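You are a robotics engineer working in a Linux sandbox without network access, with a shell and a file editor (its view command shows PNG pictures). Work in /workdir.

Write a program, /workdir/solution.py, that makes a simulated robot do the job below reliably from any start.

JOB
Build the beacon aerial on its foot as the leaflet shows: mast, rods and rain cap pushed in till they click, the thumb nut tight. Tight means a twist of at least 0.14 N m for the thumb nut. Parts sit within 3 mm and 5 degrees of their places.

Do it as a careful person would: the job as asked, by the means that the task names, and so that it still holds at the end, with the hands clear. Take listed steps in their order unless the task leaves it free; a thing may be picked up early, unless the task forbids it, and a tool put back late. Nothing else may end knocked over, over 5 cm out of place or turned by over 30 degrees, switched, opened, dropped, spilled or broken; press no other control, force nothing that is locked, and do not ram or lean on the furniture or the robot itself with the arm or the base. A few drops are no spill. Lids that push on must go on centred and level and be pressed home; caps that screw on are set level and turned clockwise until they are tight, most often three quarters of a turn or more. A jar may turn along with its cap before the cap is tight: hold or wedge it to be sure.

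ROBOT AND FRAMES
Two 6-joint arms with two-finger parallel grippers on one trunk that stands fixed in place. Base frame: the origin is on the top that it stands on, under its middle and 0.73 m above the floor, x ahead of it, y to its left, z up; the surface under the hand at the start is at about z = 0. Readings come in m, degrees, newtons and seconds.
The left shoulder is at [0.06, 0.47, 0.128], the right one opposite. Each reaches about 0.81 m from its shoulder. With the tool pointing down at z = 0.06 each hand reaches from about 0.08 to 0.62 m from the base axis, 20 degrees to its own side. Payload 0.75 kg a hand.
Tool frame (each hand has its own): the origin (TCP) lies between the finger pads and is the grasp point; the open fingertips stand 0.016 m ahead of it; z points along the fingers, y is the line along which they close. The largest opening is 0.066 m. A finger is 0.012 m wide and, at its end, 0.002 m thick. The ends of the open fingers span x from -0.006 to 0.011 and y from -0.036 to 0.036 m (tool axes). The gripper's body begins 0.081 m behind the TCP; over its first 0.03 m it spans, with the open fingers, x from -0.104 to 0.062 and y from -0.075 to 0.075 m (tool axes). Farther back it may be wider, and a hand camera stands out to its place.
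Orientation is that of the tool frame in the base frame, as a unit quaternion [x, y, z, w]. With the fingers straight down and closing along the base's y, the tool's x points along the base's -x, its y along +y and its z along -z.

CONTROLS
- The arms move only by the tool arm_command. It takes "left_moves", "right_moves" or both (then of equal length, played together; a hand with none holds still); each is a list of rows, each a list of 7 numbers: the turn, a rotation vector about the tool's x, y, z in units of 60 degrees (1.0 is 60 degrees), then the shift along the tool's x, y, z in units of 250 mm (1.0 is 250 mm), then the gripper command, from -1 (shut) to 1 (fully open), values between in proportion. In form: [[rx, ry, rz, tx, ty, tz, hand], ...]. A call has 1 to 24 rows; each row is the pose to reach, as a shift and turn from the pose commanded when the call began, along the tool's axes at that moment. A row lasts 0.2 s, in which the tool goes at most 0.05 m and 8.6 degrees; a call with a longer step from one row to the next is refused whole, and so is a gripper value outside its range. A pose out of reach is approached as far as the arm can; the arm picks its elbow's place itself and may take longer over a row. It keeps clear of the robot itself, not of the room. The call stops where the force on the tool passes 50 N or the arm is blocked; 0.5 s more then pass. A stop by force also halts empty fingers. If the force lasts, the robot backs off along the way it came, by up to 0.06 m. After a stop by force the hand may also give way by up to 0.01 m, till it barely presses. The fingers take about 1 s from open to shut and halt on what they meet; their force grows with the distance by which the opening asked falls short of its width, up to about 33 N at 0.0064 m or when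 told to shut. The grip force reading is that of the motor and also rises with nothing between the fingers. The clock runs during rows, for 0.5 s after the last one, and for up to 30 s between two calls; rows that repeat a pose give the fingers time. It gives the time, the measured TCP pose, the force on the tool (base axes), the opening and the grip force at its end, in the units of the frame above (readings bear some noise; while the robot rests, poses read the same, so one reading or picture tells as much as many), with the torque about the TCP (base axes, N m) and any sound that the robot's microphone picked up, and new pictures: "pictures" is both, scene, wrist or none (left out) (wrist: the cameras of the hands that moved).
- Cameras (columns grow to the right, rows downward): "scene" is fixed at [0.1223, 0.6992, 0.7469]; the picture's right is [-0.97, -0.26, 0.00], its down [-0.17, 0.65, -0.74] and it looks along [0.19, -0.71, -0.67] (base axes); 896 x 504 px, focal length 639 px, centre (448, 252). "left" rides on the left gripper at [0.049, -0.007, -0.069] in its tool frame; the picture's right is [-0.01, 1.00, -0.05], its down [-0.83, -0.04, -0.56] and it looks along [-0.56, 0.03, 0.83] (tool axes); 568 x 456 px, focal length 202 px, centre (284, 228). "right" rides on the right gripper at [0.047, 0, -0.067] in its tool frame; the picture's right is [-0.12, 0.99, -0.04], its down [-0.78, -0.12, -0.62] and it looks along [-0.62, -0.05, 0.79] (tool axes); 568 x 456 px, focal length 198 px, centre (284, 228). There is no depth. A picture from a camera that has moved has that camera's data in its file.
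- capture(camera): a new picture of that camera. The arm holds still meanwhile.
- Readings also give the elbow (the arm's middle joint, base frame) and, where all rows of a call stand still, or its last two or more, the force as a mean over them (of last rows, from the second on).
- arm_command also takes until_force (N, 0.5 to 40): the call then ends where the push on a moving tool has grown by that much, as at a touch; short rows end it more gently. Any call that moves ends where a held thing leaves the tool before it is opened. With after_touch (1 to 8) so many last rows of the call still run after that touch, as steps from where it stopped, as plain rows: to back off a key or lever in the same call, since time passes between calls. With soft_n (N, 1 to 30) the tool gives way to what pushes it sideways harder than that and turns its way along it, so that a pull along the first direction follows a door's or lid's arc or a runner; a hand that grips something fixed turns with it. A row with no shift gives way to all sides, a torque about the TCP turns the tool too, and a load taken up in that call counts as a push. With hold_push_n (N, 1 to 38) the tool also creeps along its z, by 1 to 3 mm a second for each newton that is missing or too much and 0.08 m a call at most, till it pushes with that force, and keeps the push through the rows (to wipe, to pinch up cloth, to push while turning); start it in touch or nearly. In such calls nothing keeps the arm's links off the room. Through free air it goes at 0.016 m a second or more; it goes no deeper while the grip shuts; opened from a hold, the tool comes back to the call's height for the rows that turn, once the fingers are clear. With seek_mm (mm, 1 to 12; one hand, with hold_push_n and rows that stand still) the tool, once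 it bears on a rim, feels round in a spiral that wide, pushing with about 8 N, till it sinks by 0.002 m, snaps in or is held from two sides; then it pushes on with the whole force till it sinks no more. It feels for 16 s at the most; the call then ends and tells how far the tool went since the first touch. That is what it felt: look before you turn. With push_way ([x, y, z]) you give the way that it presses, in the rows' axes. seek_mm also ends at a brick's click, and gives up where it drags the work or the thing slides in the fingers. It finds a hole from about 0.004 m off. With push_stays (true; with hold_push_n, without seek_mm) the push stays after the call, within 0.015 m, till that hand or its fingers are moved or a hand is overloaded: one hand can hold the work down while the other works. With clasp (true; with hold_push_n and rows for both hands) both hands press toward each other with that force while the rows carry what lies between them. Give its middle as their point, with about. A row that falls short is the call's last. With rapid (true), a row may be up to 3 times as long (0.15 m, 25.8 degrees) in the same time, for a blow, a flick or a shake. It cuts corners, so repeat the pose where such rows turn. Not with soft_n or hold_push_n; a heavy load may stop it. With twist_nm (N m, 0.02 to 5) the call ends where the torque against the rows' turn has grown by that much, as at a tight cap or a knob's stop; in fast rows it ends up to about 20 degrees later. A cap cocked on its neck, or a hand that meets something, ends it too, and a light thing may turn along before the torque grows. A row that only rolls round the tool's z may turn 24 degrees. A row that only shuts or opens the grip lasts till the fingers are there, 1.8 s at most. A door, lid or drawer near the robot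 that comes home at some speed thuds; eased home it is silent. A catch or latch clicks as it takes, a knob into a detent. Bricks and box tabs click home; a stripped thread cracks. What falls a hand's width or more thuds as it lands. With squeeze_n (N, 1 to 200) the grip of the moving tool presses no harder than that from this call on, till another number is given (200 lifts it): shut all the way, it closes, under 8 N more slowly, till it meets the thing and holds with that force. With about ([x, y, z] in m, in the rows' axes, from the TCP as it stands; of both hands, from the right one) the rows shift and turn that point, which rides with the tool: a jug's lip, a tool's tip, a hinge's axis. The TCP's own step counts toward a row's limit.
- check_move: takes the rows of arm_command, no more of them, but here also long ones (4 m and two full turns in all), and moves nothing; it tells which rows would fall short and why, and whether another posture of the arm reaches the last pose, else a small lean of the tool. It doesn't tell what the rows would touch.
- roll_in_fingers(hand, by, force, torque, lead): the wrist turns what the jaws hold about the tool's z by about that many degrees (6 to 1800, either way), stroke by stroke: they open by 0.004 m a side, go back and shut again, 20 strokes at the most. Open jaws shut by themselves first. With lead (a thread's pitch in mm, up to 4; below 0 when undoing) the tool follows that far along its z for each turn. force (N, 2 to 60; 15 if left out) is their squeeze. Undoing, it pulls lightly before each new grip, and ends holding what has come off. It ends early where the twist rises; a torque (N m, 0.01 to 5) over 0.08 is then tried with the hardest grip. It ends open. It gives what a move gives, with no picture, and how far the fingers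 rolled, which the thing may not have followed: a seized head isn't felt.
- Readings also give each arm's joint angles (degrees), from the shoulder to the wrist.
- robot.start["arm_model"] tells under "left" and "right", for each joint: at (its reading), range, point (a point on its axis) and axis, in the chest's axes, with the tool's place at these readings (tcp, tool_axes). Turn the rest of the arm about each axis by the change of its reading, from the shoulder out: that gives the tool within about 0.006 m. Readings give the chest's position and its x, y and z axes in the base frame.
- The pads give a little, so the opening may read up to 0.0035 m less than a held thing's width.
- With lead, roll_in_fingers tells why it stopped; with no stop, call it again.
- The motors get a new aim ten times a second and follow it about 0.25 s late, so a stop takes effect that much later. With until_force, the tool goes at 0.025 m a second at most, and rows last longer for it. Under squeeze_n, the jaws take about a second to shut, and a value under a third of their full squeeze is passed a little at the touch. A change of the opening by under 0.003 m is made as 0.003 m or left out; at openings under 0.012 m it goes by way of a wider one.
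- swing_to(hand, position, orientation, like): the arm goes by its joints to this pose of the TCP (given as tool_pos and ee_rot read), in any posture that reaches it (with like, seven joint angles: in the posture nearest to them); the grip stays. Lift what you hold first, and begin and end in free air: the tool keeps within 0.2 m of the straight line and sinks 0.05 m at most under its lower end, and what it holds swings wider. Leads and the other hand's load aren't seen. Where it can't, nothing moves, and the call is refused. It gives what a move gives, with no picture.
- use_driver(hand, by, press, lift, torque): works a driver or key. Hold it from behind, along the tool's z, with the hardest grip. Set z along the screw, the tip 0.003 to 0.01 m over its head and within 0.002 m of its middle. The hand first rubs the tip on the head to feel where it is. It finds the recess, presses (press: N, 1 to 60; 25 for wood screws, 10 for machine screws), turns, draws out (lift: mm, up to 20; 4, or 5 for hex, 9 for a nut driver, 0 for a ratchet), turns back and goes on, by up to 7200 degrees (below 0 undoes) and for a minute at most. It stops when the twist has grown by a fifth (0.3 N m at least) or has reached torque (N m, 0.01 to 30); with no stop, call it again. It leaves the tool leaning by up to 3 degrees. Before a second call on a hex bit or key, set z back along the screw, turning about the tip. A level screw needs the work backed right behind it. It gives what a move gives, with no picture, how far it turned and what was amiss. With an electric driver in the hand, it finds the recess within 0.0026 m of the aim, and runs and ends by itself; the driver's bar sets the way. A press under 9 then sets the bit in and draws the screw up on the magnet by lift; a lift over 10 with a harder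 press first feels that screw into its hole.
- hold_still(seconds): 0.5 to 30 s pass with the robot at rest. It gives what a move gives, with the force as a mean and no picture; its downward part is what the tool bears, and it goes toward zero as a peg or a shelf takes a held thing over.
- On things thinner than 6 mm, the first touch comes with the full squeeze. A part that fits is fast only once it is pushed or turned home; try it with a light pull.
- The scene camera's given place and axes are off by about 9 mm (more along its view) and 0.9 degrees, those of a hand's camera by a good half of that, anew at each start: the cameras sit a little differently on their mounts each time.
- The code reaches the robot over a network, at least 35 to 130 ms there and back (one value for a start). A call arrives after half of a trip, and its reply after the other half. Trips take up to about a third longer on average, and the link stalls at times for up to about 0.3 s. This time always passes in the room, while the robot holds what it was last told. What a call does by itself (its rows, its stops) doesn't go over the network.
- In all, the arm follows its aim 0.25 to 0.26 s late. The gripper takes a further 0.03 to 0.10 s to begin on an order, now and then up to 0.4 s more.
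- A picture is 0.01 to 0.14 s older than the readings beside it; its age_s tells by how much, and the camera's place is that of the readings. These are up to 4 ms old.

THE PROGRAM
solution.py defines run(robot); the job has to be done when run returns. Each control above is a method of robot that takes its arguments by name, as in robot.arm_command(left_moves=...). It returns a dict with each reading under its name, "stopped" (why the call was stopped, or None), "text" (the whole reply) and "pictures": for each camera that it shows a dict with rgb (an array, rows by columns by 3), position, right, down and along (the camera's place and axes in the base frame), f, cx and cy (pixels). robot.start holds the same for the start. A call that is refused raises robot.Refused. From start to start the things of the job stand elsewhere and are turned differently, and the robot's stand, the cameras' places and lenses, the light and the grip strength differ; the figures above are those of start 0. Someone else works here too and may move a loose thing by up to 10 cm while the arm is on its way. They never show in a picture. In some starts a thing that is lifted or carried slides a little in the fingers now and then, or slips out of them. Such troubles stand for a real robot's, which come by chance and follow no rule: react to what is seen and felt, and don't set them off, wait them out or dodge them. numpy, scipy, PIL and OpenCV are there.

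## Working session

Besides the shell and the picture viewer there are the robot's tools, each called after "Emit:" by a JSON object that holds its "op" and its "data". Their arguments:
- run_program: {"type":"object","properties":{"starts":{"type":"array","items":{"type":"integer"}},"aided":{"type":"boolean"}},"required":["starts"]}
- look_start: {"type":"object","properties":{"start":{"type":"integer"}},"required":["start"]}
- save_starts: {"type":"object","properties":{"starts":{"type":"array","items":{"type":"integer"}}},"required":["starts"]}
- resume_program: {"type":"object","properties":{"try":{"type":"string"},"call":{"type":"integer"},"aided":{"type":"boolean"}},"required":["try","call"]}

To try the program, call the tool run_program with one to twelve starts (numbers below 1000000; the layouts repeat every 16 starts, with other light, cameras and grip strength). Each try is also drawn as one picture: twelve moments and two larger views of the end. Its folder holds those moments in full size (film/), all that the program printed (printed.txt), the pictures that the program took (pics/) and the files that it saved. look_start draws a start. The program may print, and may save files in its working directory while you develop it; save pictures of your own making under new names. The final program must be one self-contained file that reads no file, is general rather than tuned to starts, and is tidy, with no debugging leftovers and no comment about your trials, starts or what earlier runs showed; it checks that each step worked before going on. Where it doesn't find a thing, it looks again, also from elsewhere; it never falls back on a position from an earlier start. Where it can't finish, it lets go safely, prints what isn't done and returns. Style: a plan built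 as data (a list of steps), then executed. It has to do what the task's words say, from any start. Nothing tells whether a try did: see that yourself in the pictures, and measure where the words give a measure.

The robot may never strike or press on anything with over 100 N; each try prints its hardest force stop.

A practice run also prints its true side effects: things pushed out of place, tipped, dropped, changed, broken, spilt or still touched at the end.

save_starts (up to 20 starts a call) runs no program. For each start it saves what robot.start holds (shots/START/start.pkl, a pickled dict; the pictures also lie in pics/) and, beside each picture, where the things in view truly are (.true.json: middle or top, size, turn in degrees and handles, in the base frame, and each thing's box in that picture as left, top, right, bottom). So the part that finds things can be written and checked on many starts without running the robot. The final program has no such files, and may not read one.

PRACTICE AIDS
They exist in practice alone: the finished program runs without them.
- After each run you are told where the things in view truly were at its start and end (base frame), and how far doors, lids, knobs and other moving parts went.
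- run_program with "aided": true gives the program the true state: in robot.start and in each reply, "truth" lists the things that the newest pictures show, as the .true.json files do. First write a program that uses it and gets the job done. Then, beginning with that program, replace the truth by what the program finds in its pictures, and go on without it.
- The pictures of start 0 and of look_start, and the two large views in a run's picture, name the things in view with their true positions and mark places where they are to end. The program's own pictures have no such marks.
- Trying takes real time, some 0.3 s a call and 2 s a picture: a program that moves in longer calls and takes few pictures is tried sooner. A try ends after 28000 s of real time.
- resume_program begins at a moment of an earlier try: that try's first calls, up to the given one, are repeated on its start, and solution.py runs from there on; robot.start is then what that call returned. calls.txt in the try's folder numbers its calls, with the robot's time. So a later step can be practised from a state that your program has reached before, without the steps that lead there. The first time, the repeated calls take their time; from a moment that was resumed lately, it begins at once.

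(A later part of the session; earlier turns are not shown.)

Emit:
{"op": "run_program", "data": {"starts": [306,307,308,309,310,311]}}

```text
start 306: the program ran to its end; ended at 1305 s after 870 calls; force stops 0; side effects: none; picture: runs/049_start306/film.png
truly, at the start (base frame, m): reflector hub middle [0.102, 0.291, 0.004], turned 155.0 degrees; feed hub middle [0.508, 0.064, 0.007], turned -81.0 degrees; aerial mast middle [0.399, -0.071, 0.07], turned 122.0 degrees; reflector rod middle [0.406, 0.305, 0.015], turned -127.0 degrees; reflector rod middle [0.382, 0.274, 0.015], turned -127.0 degrees; reflector rod middle [0.358, 0.242, 0.015], turned -127.0 degrees; reflector rod middle [0.334, 0.211, 0.015], turned -127.0 degrees; dipole rod middle [0.308, -0.313, 0.015], turned -81.0 degrees; dipole rod middle [0.314, -0.352, 0.015], turned -81.0 degrees; dipole rod middle [0.321, -0.391, 0.015], turned -81.0 degrees; dipole rod middle [0.327, -0.43, 0.015], turned -81.0 degrees; thumb nut middle [0.095, 0.188, -0.001], turned 33.0 degrees; rain cap middle [0.27, 0.1, 0.006], turned -47.0 degrees; mast block middle [0.399, -0.071, 0.002], turned -49.0 degrees; reflector rod rack middle [0.379, 0.251, 0.003], turned -127.0 degrees; leaflet middle [0.655, 0.022, 0.124], turned -92.0 degrees
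truly, at the end (base frame, m): reflector hub middle [0.296, -0.025, 0.043], turned -48.0 degrees; feed hub middle [0.296, -0.025, 0.171], turned -138.0 degrees; aerial mast middle [0.296, -0.025, 0.128], turned 132.0 degrees; reflector rod middle [0.229, 0.05, 0.043], turned 42.0 degrees; reflector rod middle [0.371, 0.042, 0.043], turned -48.0 degrees; reflector rod middle [0.221, -0.092, 0.043], turned 132.0 degrees; reflector rod middle [0.363, -0.1, 0.043], turned -138.0 degrees; dipole rod middle [0.363, 0.036, 0.168], turned -48.0 degrees; dipole rod middle [0.235, 0.042, 0.168], turned 42.0 degrees; dipole rod middle [0.357, -0.092, 0.168], turned -138.0 degrees; dipole rod middle [0.229, -0.085, 0.168], turned 132.0 degrees; rain cap middle [0.296, -0.025, 0.196], turned 11.0 degrees; dipole rod rack middle [0.338, -0.368, 0.003], turned -81.0 degrees; reflector rod rack middle [0.379, 0.251, 0.003], turned -127.0 degrees
The aerial is built.

start 307: the program ran to its end; ended at 1223 s after 752 calls; force stops 0; side effects: none; picture: runs/049_start307/film.png
truly, at the start (base frame, m): reflector hub middle [0.22, 0.291, 0.005], turned -147.0 degrees; feed hub middle [0.412, -0.011, 0.008], turned -42.0 degrees; aerial mast middle [0.334, -0.141, 0.069], turned 129.0 degrees; reflector rod middle [0.363, 0.378, 0.016], turned -93.0 degrees; reflector rod middle [0.361, 0.34, 0.016], turned -93.0 degrees; reflector rod middle [0.359, 0.303, 0.016], turned -93.0 degrees; reflector rod middle [0.357, 0.266, 0.016], turned -93.0 degrees; dipole rod middle [0.263, -0.262, 0.01], turned -126.0 degrees; dipole rod middle [0.241, -0.292, 0.011], turned -126.0 degrees; dipole rod middle [0.219, -0.322, 0.011], turned -126.0 degrees; dipole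 rod middle [0.197, -0.353, 0.011], turned -126.0 degrees; thumb nut middle [0.162, 0.139, 0.001], turned -139.0 degrees; rain cap middle [0.278, 0.116, 0.008], turned 150.0 degrees; mast block middle [0.334, -0.141, 0.003], turned -132.0 degrees; reflector rod rack middle [0.371, 0.321, 0.005], turned -93.0 degrees; dipole rod rack middle [0.297, -0.34, 0.005], turned -129.0 degrees
truly, at the end (base frame, m): feed hub middle [0.297, 0.019, 0.164], turned -49.0 degrees; aerial mast middle [0.297, 0.019, 0.123], turned 41.0 degrees; reflector rod middle [0.234, 0.092, 0.043], turned 41.0 degrees; reflector rod middle [0.369, 0.082, 0.043], turned -49.0 degrees; reflector rod middle [0.359, -0.053, 0.043], turned -139.0 degrees; dipole rod middle [0.362, 0.076, 0.161], turned -49.0 degrees; dipole rod middle [0.24, 0.084, 0.161], turned 41.0 degrees; dipole rod middle [0.354, -0.045, 0.161], turned -139.0 degrees; dipole rod middle [0.233, -0.038, 0.161], turned 131.0 degrees; rain cap middle [0.297, 0.019, 0.188], turned -123.0 degrees; dipole rod rack middle [0.297, -0.34, 0.005], turned -129.0 degrees; reflector rod rack middle [0.371, 0.322, 0.005], turned -93.0 degrees
The aerial is built.

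start 308: the program ran to its end; ended at 1373 s after 881 calls; force stops 0; side effects: none; picture: runs/049_start308/film.png
truly, at the start (base frame, m): reflector hub middle [0.179, 0.117, 0.006], turned 131.0 degrees; feed hub middle [0.426, -0.083, 0.009], turned -119.0 degrees; aerial mast middle [0.332, -0.073, 0.072], turned -75.0 degrees; reflector rod middle [0.374, 0.352, 0.017], turned -128.0 degrees; reflector rod middle [0.35, 0.321, 0.017], turned -128.0 degrees; reflector rod middle [0.326, 0.291, 0.017], turned -128.0 degrees; reflector rod middle [0.302, 0.26, 0.017], turned -128.0 degrees; dipole rod middle [0.196, -0.165, 0.017], turned -77.0 degrees; dipole rod middle [0.204, -0.203, 0.017], turned -77.0 degrees; dipole rod middle [0.213, -0.241, 0.017], turned -77.0 degrees; dipole rod middle [0.221, -0.279, 0.017], turned -77.0 degrees; thumb nut middle [0.382, 0.084, 0.002], turned -124.0 degrees; rain cap middle [0.236, -0.088, 0.009], turned 66.0 degrees; mast block middle [0.332, -0.073, 0.004], turned -84.0 degrees; reflector rod rack middle [0.347, 0.299, 0.006], turned -128.0 degrees; dipole rod rack middle [0.229, -0.218, 0.006], turned -77.0 degrees
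truly, at the end (base frame, m): reflector hub middle [0.29, 0.105, 0.045], turned 128.0 degrees; feed hub middle [0.29, 0.106, 0.17], turned -52.0 degrees; aerial mast middle [0.291, 0.105, 0.128], turned -51.0 degrees; reflector rod middle [0.23, 0.182, 0.045], turned 38.0 degrees; reflector rod middle [0.368, 0.166, 0.045], turned -52.0 degrees; reflector rod middle [0.213, 0.044, 0.045], turned 128.0 degrees; reflector rod middle [0.351, 0.028, 0.045], turned -142.0 degrees; dipole rod middle [0.36, 0.161, 0.167], turned -52.0 degrees; dipole rod middle [0.235, 0.175, 0.167], turned 73.0 degrees; dipole rod middle [0.346, 0.036, 0.167], turned -142.0 degrees; dipole rod middle [0.221, 0.05, 0.167], turned 128.0 degrees; rain cap middle [0.29, 0.106, 0.195], turned -6.0 degrees; reflector rod rack middle [0.347, 0.299, 0.006], turned -128.0 degrees; dipole rod rack middle [0.228, -0.217, 0.006], turned -78.0 degrees; leaflet middle [0.434, -0.899, 0.126], turned 83.0 degrees
Trouble: the dipole rod 2 is not in the fingers as it was taken.
The aerial is built.

start 309: the program ran to its end; ended at 1522 s after 898 calls; force stops 0; side effects: none; picture: runs/049_start309/film.png
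truly, at the start (base frame, m): reflector hub middle [0.432, 0.194, 0.009], turned -63.0 degrees; feed hub middle [0.467, -0.227, 0.012], turned -68.0 degrees; aerial mast middle [0.45, -0.044, 0.076], turned -73.0 degrees; reflector rod middle [0.216, 0.399, 0.02], turned -63.0 degrees; reflector rod middle [0.234, 0.363, 0.02], turned -63.0 degrees; reflector rod middle [0.252, 0.328, 0.02], turned -63.0 degrees; reflector rod middle [0.271, 0.293, 0.02], turned -63.0 degrees; dipole rod middle [0.283, -0.228, 0.02], turned -115.0 degrees; dipole rod middle [0.266, -0.263, 0.02], turned -115.0 degrees; dipole rod middle [0.249, -0.299, 0.02], turned -115.0 degrees; dipole rod middle [0.232, -0.335, 0.02], turned -115.0 degrees; thumb nut middle [0.258, 0.159, 0.004], turned -116.0 degrees; rain cap middle [0.273, -0.039, 0.011], turned 28.0 degrees; mast block middle [0.45, -0.044, 0.007], turned -82.0 degrees; reflector rod rack middle [0.253, 0.351, 0.008], turned -63.0 degrees; dipole rod rack middle [0.277, -0.29, 0.008], turned -115.0 degrees
truly, at the end (base frame, m): reflector hub middle [0.375, 0.04, 0.048], turned 134.0 degrees; feed hub middle [0.374, 0.04, 0.176], turned 44.0 degrees; aerial mast middle [0.374, 0.04, 0.133], turned -46.0 degrees; reflector rod middle [0.304, 0.112, 0.048], turned 44.0 degrees; reflector rod middle [0.447, 0.11, 0.048], turned -46.0 degrees; reflector rod middle [0.303, -0.031, 0.048], turned 134.0 degrees; reflector rod middle [0.445, -0.032, 0.048], turned -136.0 degrees; dipole rod middle [0.44, 0.103, 0.173], turned -46.0 degrees; dipole rod middle [0.311, 0.105, 0.173], turned 44.0 degrees; dipole rod middle [0.437, -0.026, 0.173], turned -136.0 degrees; dipole rod middle [0.309, -0.023, 0.173], turned 134.0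 degrees; rain cap middle [0.374, 0.04, 0.202], turned 147.0 degrees; reflector rod rack middle [0.252, 0.354, 0.008], turned -62.0 degrees; dipole rod rack middle [0.275, -0.292, 0.008], turned -115.0 degrees
The aerial is built.

start 310: the program ran to its end; ended at 1397 s after 866 calls; force stops 0; side effects: none; picture: runs/049_start310/film.png
truly, at the start (base frame, m): reflector hub middle [0.36, -0.137, 0.005], turned -26.0 degrees; feed hub middle [0.339, -0.323, 0.008], turned 107.0 degrees; aerial mast middle [0.291, -0.248, 0.07], turned 99.0 degrees; reflector rod middle [0.289, 0.258, 0.015], turned -117.0 degrees; reflector rod middle [0.272, 0.224, 0.015], turned -117.0 degrees; reflector rod middle [0.255, 0.189, 0.015], turned -117.0 degrees; reflector rod middle [0.237, 0.155, 0.015], turned -117.0 degrees; dipole rod middle [0.143, -0.225, 0.015], turned -69.0 degrees; dipole rod middle [0.156, -0.261, 0.015], turned -69.0 degrees; dipole rod middle [0.17, -0.297, 0.015], turned -69.0 degrees; dipole rod middle [0.183, -0.333, 0.015], turned -69.0 degrees; thumb nut middle [0.18, -0.047, 0.0], turned 126.0 degrees; rain cap middle [0.228, 0.036, 0.007], turned 164.0 degrees; reflector rod rack middle [0.273, 0.201, 0.004], turned -117.0 degrees; mast block middle [0.291, -0.248, 0.003], turned -90.0 degrees; dipole rod rack middle [0.182, -0.271, 0.004], turned -69.0 degrees
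truly, at the end (base frame, m): reflector hub middle [0.294, -0.033, 0.043], turned 133.0 degrees; feed hub middle [0.294, -0.033, 0.168], turned 43.0 degrees; aerial mast middle [0.294, -0.033, 0.126], turned 44.0 degrees; reflector rod middle [0.227, 0.039, 0.043], turned 43.0 degrees; reflector rod middle [0.366, 0.034, 0.043], turned -47.0 degrees; reflector rod middle [0.222, -0.1, 0.043], turned 133.0 degrees; reflector rod middle [0.361, -0.105, 0.043], turned -137.0 degrees; dipole rod middle [0.359, 0.028, 0.165], turned -47.0 degrees; dipole rod middle [0.234, 0.032, 0.165], turned 43.0 degrees; dipole rod middle [0.355, -0.097, 0.165], turned -137.0 degrees; dipole rod middle [0.23, -0.093, 0.165], turned 133.0 degrees; rain cap middle [0.294, -0.033, 0.192], turned 118.0 degrees; dipole rod rack middle [0.183, -0.273, 0.004], turned -70.0 degrees; mast block middle [0.288, -0.249, 0.003], turned -88.0 degrees; reflector rod rack middle [0.273, 0.201, 0.004], turned -117.0 degrees
Trouble: the right arm stopped: stopped in row 8 (right hand): the held thing left the tool; the commanded pose is now the measured one.
The aerial is built.

start 311: the program ran to its end; ended at 1734 s after 1303 calls; force stops 0; side effects: none; picture: runs/049_start311/film.png
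truly, at the start (base frame, m): reflector hub middle [0.439, 0.253, 0.012], turned 141.0 degrees; feed hub middle [0.433, -0.111, 0.015], turned 162.0 degrees; aerial mast middle [0.44, -0.27, 0.076], turned 124.0 degrees; reflector rod middle [0.228, 0.281, 0.022], turned -50.0 degrees; reflector rod middle [0.252, 0.252, 0.022], turned -50.0 degrees; reflector rod middle [0.276, 0.223, 0.022], turned -50.0 degrees; reflector rod middle [0.3, 0.194, 0.022], turned -50.0 degrees; dipole rod middle [0.227, -0.266, 0.022], turned -47.0 degrees; dipole rod middle [0.253, -0.294, 0.022], turned -47.0 degrees; dipole rod middle [0.279, -0.321, 0.022], turned -47.0 degrees; dipole rod middle [0.305, -0.348, 0.022], turned -47.0 degrees; thumb nut middle [0.46, 0.028, 0.007], turned 19.0 degrees; rain cap middle [0.249, 0.026, 0.014], turned 18.0 degrees; reflector rod rack middle [0.272, 0.245, 0.012], turned -50.0 degrees; dipole rod rack middle [0.281, -0.294, 0.012], turned -47.0 degrees; mast block middle [0.44, -0.27, 0.01], turned -56.0 degrees
truly, at the end (base frame, m): reflector hub middle [0.35, -0.009, 0.05], turned 52.0 degrees; feed hub middle [0.35, -0.009, 0.171], turned -131.0 degrees; aerial mast middle [0.35, -0.009, 0.13], turned 49.0 degrees; reflector rod middle [0.275, 0.05, 0.05], turned 52.0 degrees; reflector rod middle [0.409, 0.066, 0.05], turned -38.0 degrees; reflector rod middle [0.291, -0.084, 0.05], turned 142.0 degrees; reflector rod middle [0.425, -0.068, 0.05], turned -128.0 degrees; dipole rod middle [0.407, 0.056, 0.168], turned -41.0 degrees; dipole rod middle [0.285, 0.048, 0.168], turned 49.0 degrees; dipole rod middle [0.415, -0.066, 0.168], turned -131.0 degrees; dipole rod middle [0.293, -0.074, 0.168], turned 139.0 degrees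; thumb nut middle [0.35, -0.009, 0.188], turned -7.0 degrees; rain cap middle [0.35, -0.009, 0.195], turned -19.0 degrees; dipole rod rack middle [0.281, -0.294, 0.012], turned -47.0 degrees; reflector rod rack middle [0.268, 0.249, 0.012], turned -50.0 degrees; mast block middle [0.436, -0.275, 0.01], turned -58.0 degrees
Trouble: the right arm stopped: stopped in row 6 (right hand): the held thing left the tool; the commanded pose is now the measured one.
The aerial is built.
```

```bash
cd /workdir; ls runs/049_start307/film; ls runs/049_start307/pics | tail -6; rm -f v/a.png; python3 - <<'E'
import glob,cv2,numpy as np
rows=[]
for r in ('048_start301','049_start307','049_start308'):
    f=sorted(glob.glob(f'runs/{r}/film/*'))
    p=sorted(glob.glob(f'runs/{r}/pics/*.png')+glob.glob(f'runs/{r}/pics/*.jpg'),key=lambda s:int(s.split('/')[-1].split('_')[0]))
    print(f[-3:],p[-2:])
    film=cv2.imread(f'runs/{r}/film.png')
    a=film[620:980,0:640]
    b=cv2.resize(cv2.imread(p[-1]),(448,360))
    rows.append(np.hstack([a,b]))
cv2.imwrite('v/a.png',np.vstack(rows))
E
```

```text
00_0s.png
01_35s.png
02_95s.png
03_160s.png
04_225s.png
05_309s.png
06_383s.png
07_531s.png
08_732s.png
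09_912s.png
10_1069s.png
11_1223s.png
779_left.json
779_left.png
781_left.json
781_left.png
803_left.json
803_left.png
['runs/048_start301/film/09_1010s.png', 'runs/048_start301/film/10_1179s.png', 'runs/048_start301/film/11_1321s.png'] ['runs/048_start301/pics/848_right.png', 'runs/048_start301/pics/869_right.png']
['runs/049_start307/film/09_912s.png', 'runs/049_start307/film/10_1069s.png', 'runs/049_start307/film/11_1223s.png'] ['runs/049_start307/pics/781_left.png', 'runs/049_start307/pics/803_left.png']
['runs/049_start308/film/09_1032s.png', 'runs/049_start308/film/10_1214s.png', 'runs/049_start308/film/11_1373s.png'] ['runs/049_start308/pics/912_left.png', 'runs/049_start308/pics/934_left.png']
```

View /workdir/v/a.png

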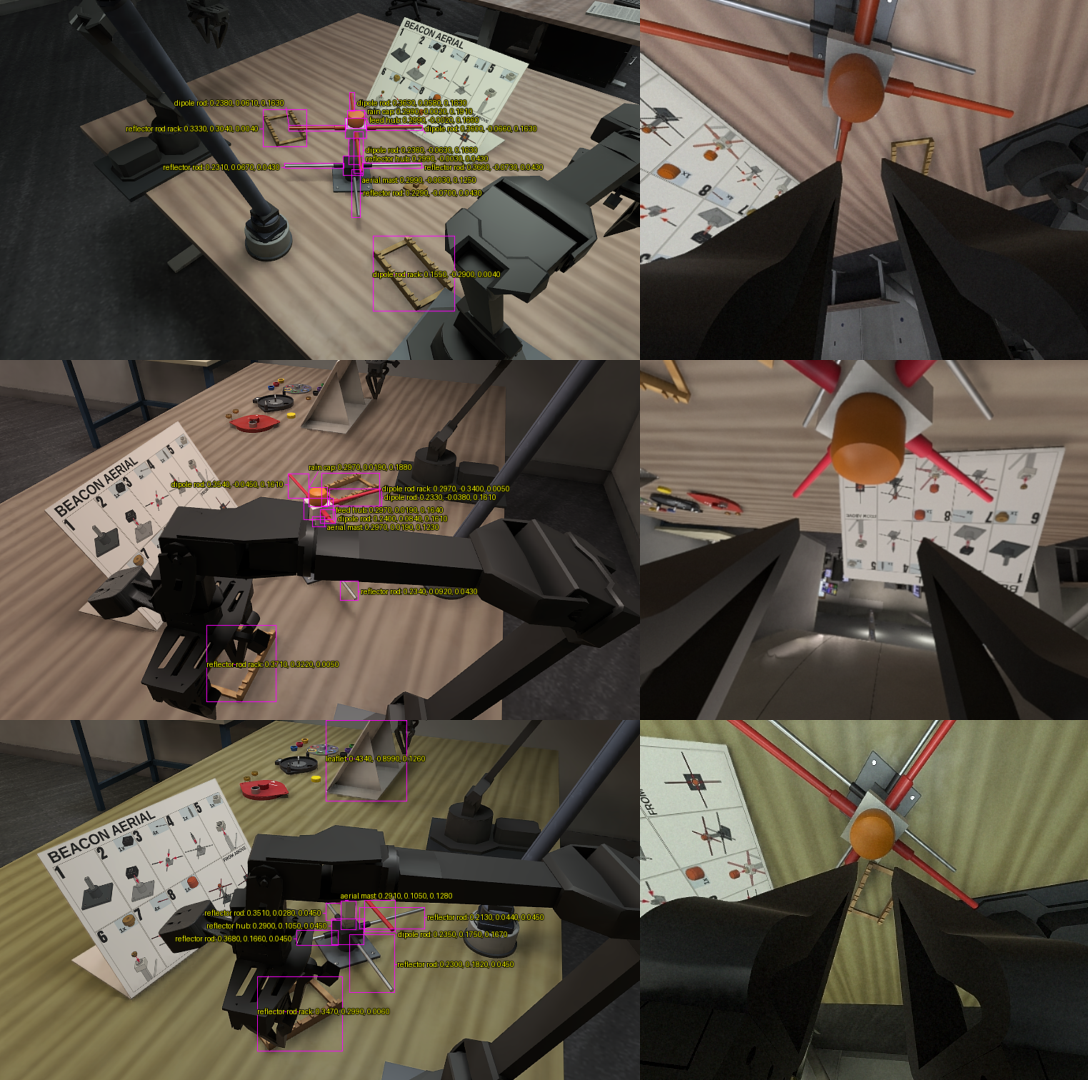

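```bash
cd /workdir && rm -f v/a.png; python3 - <<'E'
import glob,cv2,json,numpy as np
rows=[]
for r,c in (('048_start301',(0.299,-0.003,0.043)),('049_start307',(0.297,0.019,0.043))):
    p=sorted(glob.glob(f'runs/{r}/pics/*.png'),key=lambda s:int(s.split('/')[-1].split('_')[0]))
    sel=[p[int(len(p)*k)] for k in (0.5,0.72,0.86)]
    print(sel)
    rows.append(np.hstack([cv2.resize(cv2.imread(s),(498,400)) for s in sel]))
cv2.imwrite('v/a.png',np.vstack(rows))
E
```

```text
['runs/048_start301/pics/372_left.png', 'runs/048_start301/pics/613_left.png', 'runs/048_start301/pics/736_right.png']
['runs/049_start307/pics/336_right.png', 'runs/049_start307/pics/569_right.png', 'runs/049_start307/pics/683_right.png']
```

View /workdir/v/a.png

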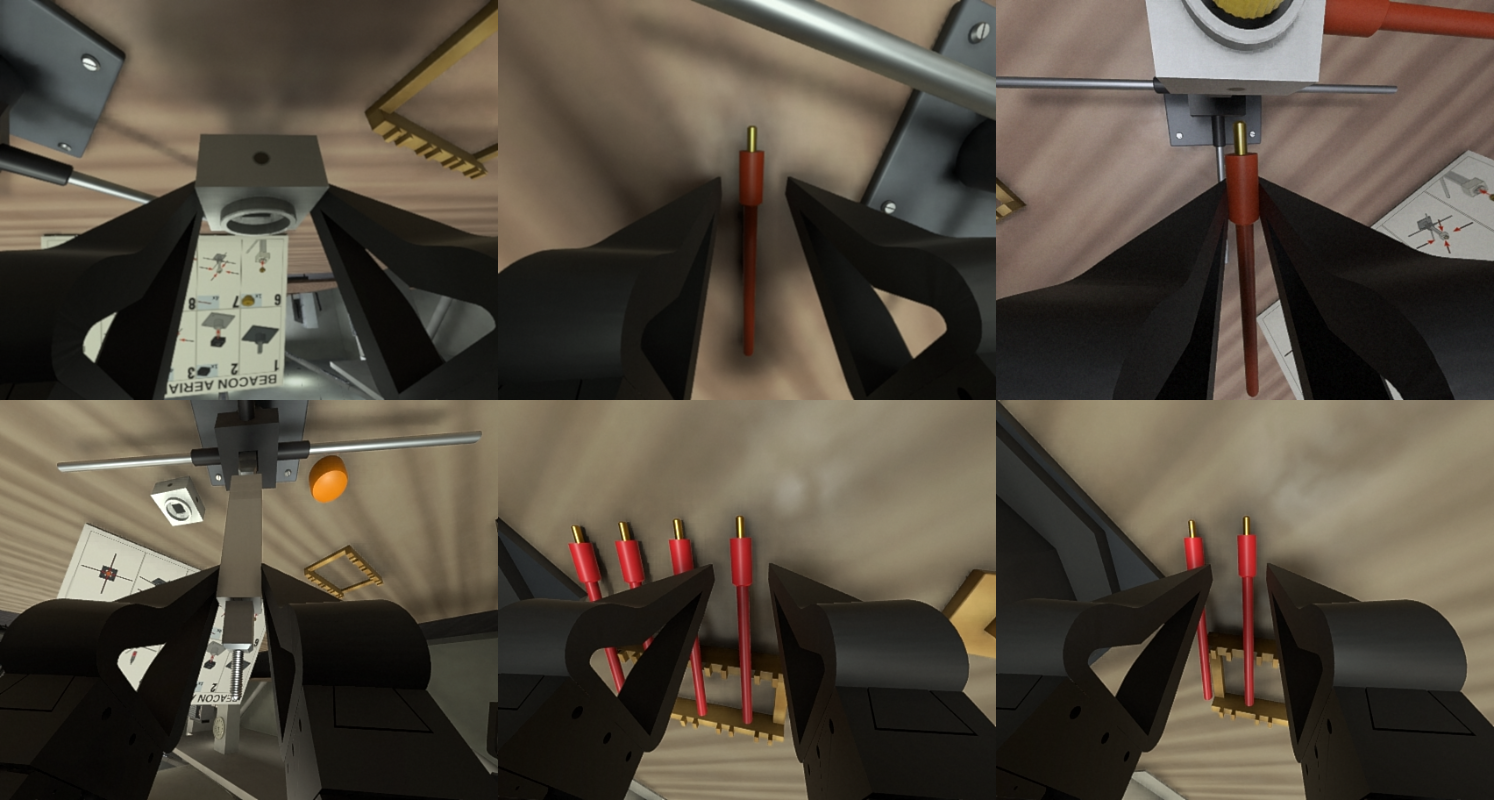

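Emit:
{"op": "run_program", "data": {"starts": [312,313,314,315,4021,5128]}}

```text
start 312: the program ran to its end; ended at 1230 s after 739 calls; force stops 0; side effects: none; picture: runs/050_start312/film.png
truly, at the start (base frame, m): reflector hub middle [0.191, -0.344, 0.003], turned 147.0 degrees; feed hub middle [0.164, 0.08, 0.006], turned 32.0 degrees; aerial mast middle [0.342, -0.247, 0.068], turned 171.0 degrees; reflector rod middle [0.32, 0.163, 0.014], turned -93.0 degrees; reflector rod middle [0.318, 0.125, 0.014], turned -93.0 degrees; reflector rod middle [0.316, 0.087, 0.014], turned -93.0 degrees; reflector rod middle [0.314, 0.049, 0.014], turned -93.0 degrees; dipole rod middle [0.239, -0.405, 0.014], turned -91.0 degrees; dipole rod middle [0.238, -0.443, 0.014], turned -91.0 degrees; dipole rod middle [0.237, -0.482, 0.014], turned -91.0 degrees; dipole rod middle [0.237, -0.52, 0.014], turned -91.0 degrees; thumb nut middle [0.04, -0.159, -0.002], turned 121.0 degrees; rain cap middle [0.421, -0.003, 0.006], turned 34.0 degrees; reflector rod rack middle [0.352, 0.12, 0.003], turned -97.0 degrees; mast block middle [0.342, -0.247, 0.001], turned -107.0 degrees; dipole rod rack middle [0.27, -0.479, 0.003], turned -88.0 degrees
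truly, at the end (base frame, m): reflector hub middle [0.237, -0.119, 0.042], turned 133.0 degrees; feed hub middle [0.237, -0.119, 0.166], turned 43.0 degrees; aerial mast middle [0.237, -0.119, 0.124], turned -137.0 degrees; reflector rod middle [0.17, -0.048, 0.042], turned 43.0 degrees; reflector rod middle [0.308, -0.052, 0.042], turned -47.0 degrees; reflector rod middle [0.166, -0.186, 0.042], turned 133.0 degrees; reflector rod middle [0.304, -0.19, 0.042], turned -137.0 degrees; dipole rod middle [0.302, -0.059, 0.163], turned -47.0 degrees; dipole rod middle [0.177, -0.055, 0.163], turned 43.0 degrees; dipole rod middle [0.297, -0.183, 0.163], turned -137.0 degrees; dipole rod middle [0.173, -0.179, 0.163], turned 133.0 degrees; rain cap middle [0.237, -0.119, 0.19], turned -27.0 degrees; dipole rod rack middle [0.27, -0.48, 0.003], turned -88.0 degrees; mast block middle [0.341, -0.25, 0.001], turned -104.0 degrees
The aerial is built.

start 313: the program ran to its end; ended at 1183 s after 791 calls; force stops 0; side effects: none; picture: runs/050_start313/film.png
truly, at the start (base frame, m): reflector hub middle [0.553, -0.141, 0.012], turned -30.0 degrees; feed hub middle [0.231, -0.1, 0.015], turned 35.0 degrees; aerial mast middle [0.485, -0.315, 0.076], turned -123.0 degrees; reflector rod middle [0.262, 0.182, 0.022], turned -54.0 degrees; reflector rod middle [0.284, 0.152, 0.022], turned -54.0 degrees; reflector rod middle [0.307, 0.121, 0.022], turned -54.0 degrees; reflector rod middle [0.329, 0.09, 0.022], turned -54.0 degrees; dipole rod middle [0.258, -0.309, 0.005], turned -91.0 degrees; dipole rod middle [0.257, -0.351, 0.022], turned -90.0 degrees; dipole rod middle [0.257, -0.389, 0.022], turned -90.0 degrees; dipole rod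 middle [0.257, -0.427, 0.022], turned -90.0 degrees; thumb nut middle [0.408, -0.035, 0.007], turned 143.0 degrees; rain cap middle [0.5, -0.037, 0.014], turned 24.0 degrees; reflector rod rack middle [0.304, 0.143, 0.011], turned -54.0 degrees; dipole rod rack middle [0.285, -0.394, 0.011], turned -93.0 degrees; mast block middle [0.485, -0.315, 0.01], turned -42.0 degrees
truly, at the end (base frame, m): reflector hub middle [0.369, -0.126, 0.05], turned 44.0 degrees; feed hub middle [0.37, -0.126, 0.172], turned 44.0 degrees; aerial mast middle [0.369, -0.126, 0.131], turned -46.0 degrees; reflector rod middle [0.302, -0.057, 0.05], turned 44.0 degrees; reflector rod middle [0.438, -0.059, 0.05], turned -46.0 degrees; reflector rod middle [0.3, -0.193, 0.05], turned 134.0 degrees; reflector rod middle [0.437, -0.195, 0.05], turned -136.0 degrees; dipole rod middle [0.433, -0.066, 0.169], turned -46.0 degrees; dipole rod middle [0.31, -0.063, 0.169], turned 44.0 degrees; dipole rod middle [0.43, -0.189, 0.169], turned -136.0 degrees; dipole rod middle [0.307, -0.186, 0.169], turned 134.0 degrees; thumb nut middle [0.369, -0.126, 0.189], turned -128.0 degrees; rain cap middle [0.37, -0.126, 0.197], turned 6.0 degrees; dipole rod rack middle [0.285, -0.394, 0.011], turned -93.0 degrees; mast block middle [0.484, -0.316, 0.01], turned -41.0 degrees; reflector rod rack middle [0.301, 0.148, 0.011], turned -53.0 degrees
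The aerial is built.

start 314: the program ran to its end; ended at 1183 s after 760 calls; force stops 0; side effects: none; picture: runs/050_start314/film.png
truly, at the start (base frame, m): reflector hub middle [0.381, -0.5, 0.005], turned -111.0 degrees; feed hub middle [0.293, 0.189, 0.007], turned 101.0 degrees; aerial mast middle [0.379, -0.237, 0.07], turned 85.0 degrees; reflector rod middle [0.433, 0.09, 0.015], turned -124.0 degrees; reflector rod middle [0.412, 0.058, 0.015], turned -124.0 degrees; reflector rod middle [0.39, 0.025, 0.015], turned -124.0 degrees; reflector rod middle [0.369, -0.007, 0.015], turned -124.0 degrees; dipole rod middle [0.243, -0.224, 0.015], turned -88.0 degrees; dipole rod middle [0.245, -0.263, 0.015], turned -88.0 degrees; dipole rod middle [0.246, -0.301, 0.015], turned -88.0 degrees; dipole rod middle [0.248, -0.34, 0.015], turned -88.0 degrees; thumb nut middle [0.493, -0.165, 0.0], turned 165.0 degrees; rain cap middle [0.221, -0.154, 0.007], turned 132.0 degrees; dipole rod rack middle [0.267, -0.281, 0.004], turned -88.0 degrees; mast block middle [0.379, -0.237, 0.003], turned -102.0 degrees; leaflet middle [0.674, -0.123, 0.124], turned -96.0 degrees
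truly, at the end (base frame, m): reflector hub middle [0.321, -0.125, 0.043], turned 132.0 degrees; feed hub middle [0.321, -0.125, 0.17], turned 43.0 degrees; aerial mast middle [0.321, -0.125, 0.127], turned 43.0 degrees; reflector rod middle [0.255, -0.052, 0.043], turned 42.0 degrees; reflector rod middle [0.395, -0.059, 0.043], turned -48.0 degrees; reflector rod middle [0.247, -0.192, 0.043], turned 132.0 degrees; reflector rod middle [0.388, -0.199, 0.043], turned -138.0 degrees; dipole rod middle [0.387, -0.065, 0.167], turned -47.0 degrees; dipole rod middle [0.261, -0.059, 0.167], turned 43.0 degrees; dipole rod middle [0.382, -0.191, 0.167], turned -137.0 degrees; dipole rod middle [0.255, -0.186, 0.167], turned 133.0 degrees; thumb nut middle [0.321, -0.125, 0.187], turned 97.0 degrees; rain cap middle [0.321, -0.125, 0.195], turned 176.0 degrees; dipole rod rack middle [0.266, -0.285, 0.004], turned -88.0 degrees; mast block middle [0.377, -0.238, 0.003], turned -100.0 degrees
The aerial is built.

start 315: the program ran to its end; ended at 1336 s after 870 calls; force stops 0; side effects: none; picture: runs/050_start315/film.png
truly, at the start (base frame, m): reflector hub middle [0.485, -0.045, 0.011], turned 12.0 degrees; feed hub middle [0.368, 0.037, 0.014], turned 131.0 degrees; aerial mast middle [0.496, -0.256, 0.076], turned -38.0 degrees; reflector rod middle [0.335, 0.263, 0.022], turned -67.0 degrees; reflector rod middle [0.35, 0.228, 0.022], turned -67.0 degrees; reflector rod middle [0.365, 0.192, 0.022], turned -67.0 degrees; reflector rod middle [0.38, 0.157, 0.022], turned -67.0 degrees; dipole rod middle [0.19, -0.253, 0.022], turned -54.0 degrees; dipole rod middle [0.212, -0.284, 0.022], turned -54.0 degrees; dipole rod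 middle [0.235, -0.315, 0.022], turned -54.0 degrees; dipole rod middle [0.257, -0.346, 0.022], turned -54.0 degrees; thumb nut middle [0.286, -0.132, 0.007], turned -67.0 degrees; rain cap middle [0.203, -0.08, 0.014], turned -57.0 degrees; reflector rod rack middle [0.368, 0.214, 0.011], turned -67.0 degrees; dipole rod rack middle [0.24, -0.287, 0.011], turned -54.0 degrees; mast block middle [0.496, -0.256, 0.01], turned -131.0 degrees
truly, at the end (base frame, m): reflector hub middle [0.326, -0.07, 0.05], turned 49.0 degrees; feed hub middle [0.326, -0.07, 0.173], turned 138.0 degrees; aerial mast middle [0.326, -0.07, 0.131], turned 48.0 degrees; reflector rod middle [0.253, -0.006, 0.05], turned 49.0 degrees; reflector rod middle [0.39, 0.002, 0.05], turned -41.0 degrees; reflector rod middle [0.262, -0.143, 0.05], turned 139.0 degrees; reflector rod middle [0.399, -0.135, 0.05], turned -131.0 degrees; dipole rod middle [0.385, -0.005, 0.17], turned 134.0 degrees; dipole rod middle [0.261, -0.012, 0.17], turned 48.0 degrees; dipole rod middle [0.392, -0.129, 0.17], turned -132.0 degrees; dipole rod middle [0.268, -0.136, 0.17], turned 138.0 degrees; thumb nut middle [0.326, -0.07, 0.19], turned -119.0 degrees; rain cap middle [0.326, -0.07, 0.197], turned 8.0 degrees; dipole rod rack middle [0.24, -0.289, 0.011], turned -54.0 degrees; reflector rod rack middle [0.366, 0.218, 0.011], turned -66.0 degrees; mast block middle [0.495, -0.256, 0.01], turned -130.0 degrees
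Trouble: the right arm stopped: stopped in row 6 (right hand): the held thing left the tool; the commanded pose is now the measured one.
The aerial is built.

start 4021: the program ran to its end; ended at 1448 s after 920 calls; force stops 0; side effects: none; picture: runs/050_start4021/film.png
truly, at the start (base frame, m): reflector hub middle [0.432, 0.194, 0.009], turned -63.0 degrees; feed hub middle [0.467, -0.227, 0.012], turned -68.0 degrees; aerial mast middle [0.45, -0.044, 0.076], turned -73.0 degrees; reflector rod middle [0.216, 0.399, 0.02], turned -63.0 degrees; reflector rod middle [0.234, 0.363, 0.02], turned -63.0 degrees; reflector rod middle [0.252, 0.328, 0.02], turned -63.0 degrees; reflector rod middle [0.271, 0.293, 0.02], turned -63.0 degrees; dipole rod middle [0.283, -0.228, 0.02], turned -115.0 degrees; dipole rod middle [0.266, -0.263, 0.02], turned -115.0 degrees; dipole rod middle [0.249, -0.299, 0.02], turned -115.0 degrees; dipole rod middle [0.232, -0.335, 0.02], turned -115.0 degrees; thumb nut middle [0.258, 0.159, 0.004], turned -116.0 degrees; rain cap middle [0.273, -0.039, 0.011], turned 28.0 degrees; mast block middle [0.45, -0.044, 0.007], turned -82.0 degrees; reflector rod rack middle [0.253, 0.351, 0.008], turned -63.0 degrees; dipole rod rack middle [0.277, -0.29, 0.008], turned -115.0 degrees
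truly, at the end (base frame, m): reflector hub middle [0.374, 0.039, 0.048], turned 135.0 degrees; feed hub middle [0.375, 0.04, 0.176], turned 43.0 degrees; aerial mast middle [0.374, 0.04, 0.133], turned -47.0 degrees; reflector rod middle [0.304, 0.111, 0.048], turned 45.0 degrees; reflector rod middle [0.446, 0.11, 0.048], turned -45.0 degrees; reflector rod middle [0.303, -0.031, 0.048], turned 135.0 degrees; reflector rod middle [0.445, -0.032, 0.048], turned -136.0 degrees; dipole rod middle [0.441, 0.102, 0.173], turned -47.0 degrees; dipole rod middle [0.312, 0.106, 0.173], turned 43.0 degrees; dipole rod middle [0.437, -0.026, 0.173], turned -137.0 degrees; dipole rod middle [0.308, -0.022, 0.173], turned 133.0 degrees; rain cap middle [0.375, 0.04, 0.202], turned -80.0 degrees; reflector rod rack middle [0.251, 0.354, 0.008], turned -63.0 degrees; dipole rod rack middle [0.275, -0.293, 0.008], turned -115.0 degrees
The aerial is built.

start 5128: the program ran to its end; ended at 1323 s after 867 calls; force stops 0; side effects: none; picture: runs/050_start5128/film.png
truly, at the start (base frame, m): reflector hub middle [0.191, -0.344, 0.003], turned 147.0 degrees; feed hub middle [0.164, 0.08, 0.006], turned 32.0 degrees; aerial mast middle [0.342, -0.247, 0.068], turned 171.0 degrees; reflector rod middle [0.32, 0.163, 0.014], turned -93.0 degrees; reflector rod middle [0.318, 0.125, 0.014], turned -93.0 degrees; reflector rod middle [0.316, 0.087, 0.014], turned -93.0 degrees; reflector rod middle [0.314, 0.049, 0.014], turned -93.0 degrees; dipole rod middle [0.239, -0.405, 0.014], turned -91.0 degrees; dipole rod middle [0.238, -0.443, 0.014], turned -91.0 degrees; dipole rod middle [0.237, -0.482, 0.014], turned -91.0 degrees; dipole rod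 middle [0.237, -0.52, 0.014], turned -91.0 degrees; thumb nut middle [0.04, -0.159, -0.002], turned 121.0 degrees; rain cap middle [0.421, -0.003, 0.006], turned 34.0 degrees; mast block middle [0.342, -0.247, 0.001], turned -107.0 degrees; dipole rod rack middle [0.27, -0.479, 0.003], turned -88.0 degrees; leaflet middle [0.613, -0.131, 0.123], turned -86.0 degrees
truly, at the end (base frame, m): reflector hub middle [0.237, -0.119, 0.042], turned 134.0 degrees; feed hub middle [0.237, -0.119, 0.166], turned 44.0 degrees; aerial mast middle [0.237, -0.119, 0.124], turned -136.0 degrees; reflector rod middle [0.17, -0.048, 0.042], turned 44.0 degrees; reflector rod middle [0.308, -0.051, 0.042], turned -46.0 degrees; reflector rod middle [0.167, -0.186, 0.042], turned 134.0 degrees; reflector rod middle [0.305, -0.189, 0.042], turned -136.0 degrees; dipole rod middle [0.301, -0.058, 0.163], turned -46.0 degrees; dipole rod middle [0.176, -0.055, 0.163], turned 44.0 degrees; dipole rod middle [0.298, -0.182, 0.163], turned -136.0 degrees; dipole rod middle [0.173, -0.179, 0.163], turned 134.0 degrees; rain cap middle [0.237, -0.119, 0.19], turned -28.0 degrees; dipole rod rack middle [0.27, -0.479, 0.003], turned -88.0 degrees; mast block middle [0.339, -0.25, 0.001], turned -104.0 degrees
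The aerial is built.
```

```bash
cd /workdir
cmp solution.py runs/050_start312/solution.py && cmp solution.py runs/048_start300/solution.py && echo same file
grep -n "# dev\|truth\|open(\|pickle\|imwrite\|TODO\|start [0-9]" solution.py; echo "--- comments"; grep -n "#" solution.py; echo "--- prints"; grep -n "print(" solution.py
awk '{ if (length($0) > m) m = length($0) } END { print "longest line", m }' solution.py
python3 - <<'E'
import ast,collections
src=open('solution.py').read(); t=ast.parse(src)
use=collections.Counter()
for n in ast.walk(t):
    if isinstance(n,ast.Name) and isinstance(n.ctx,ast.Load): use[n.id]+=1
    if isinstance(n,ast.Attribute) and isinstance(n.ctx,ast.Load): use[n.attr]+=1
defs=[]
for n in ast.walk(t):
    if isinstance(n,(ast.FunctionDef,ast.ClassDef)): defs.append(n.name)
    if isinstance(n,ast.Name) and isinstance(n.ctx,ast.Store): defs.append(n.id)
    if isinstance(n,ast.Attribute) and isinstance(n.ctx,ast.Store): defs.append(n.attr)
    if isinstance(n,(ast.Import,ast.ImportFrom)): defs+= [(a.asname or a.name) for a in n.names]
print('unused:',sorted({d for d in defs if not use[d] and not d.startswith('_')}))
E
echo "--- printed"; cat runs/04[89]_*/printed.txt runs/050_*/printed.txt | sed 's/in row [0-9]*//' | sort | uniq -c; grep -l "left the tool" runs/04[89]_*/printed.txt runs/050_*/printed.txt
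```

```text
same file
--- comments
383:# Ranges of brightness, red over blue and both over green, as logarithms against the table's colour.
407:# The tilts from upright, in degrees, at which a part may come to rest after a fall.
409:# The share of a thing's edges that clutter can show, and the least share that a fit near its known place must find.
1526:# What a find needs at each stage of a search.
1749:# Where to aim, in mm beside the seat's axis, when a part does not go in at once.
1991:            # A catch has let go on the way. A firm push on the cap sends the mast home again.
--- prints
1977:                print(f"Trouble: {trouble}.")
2005:        print(f"Trouble: {trouble}.")
2008:    print(f"Not done: {', '.join(left)}." if left else "The aerial is built.")
longest line 132
unused: ['run']
--- printed
     18 The aerial is built.
      1 Trouble: the dipole rod 2 is not in the fingers as it was taken.
      5 Trouble: the right arm stopped: stopped  (right hand): the held thing left the tool; the commanded pose is now the measured one.
runs/048_start305/printed.txt
runs/049_start310/printed.txt
runs/049_start311/printed.txt
runs/050_start315/printed.txt
```

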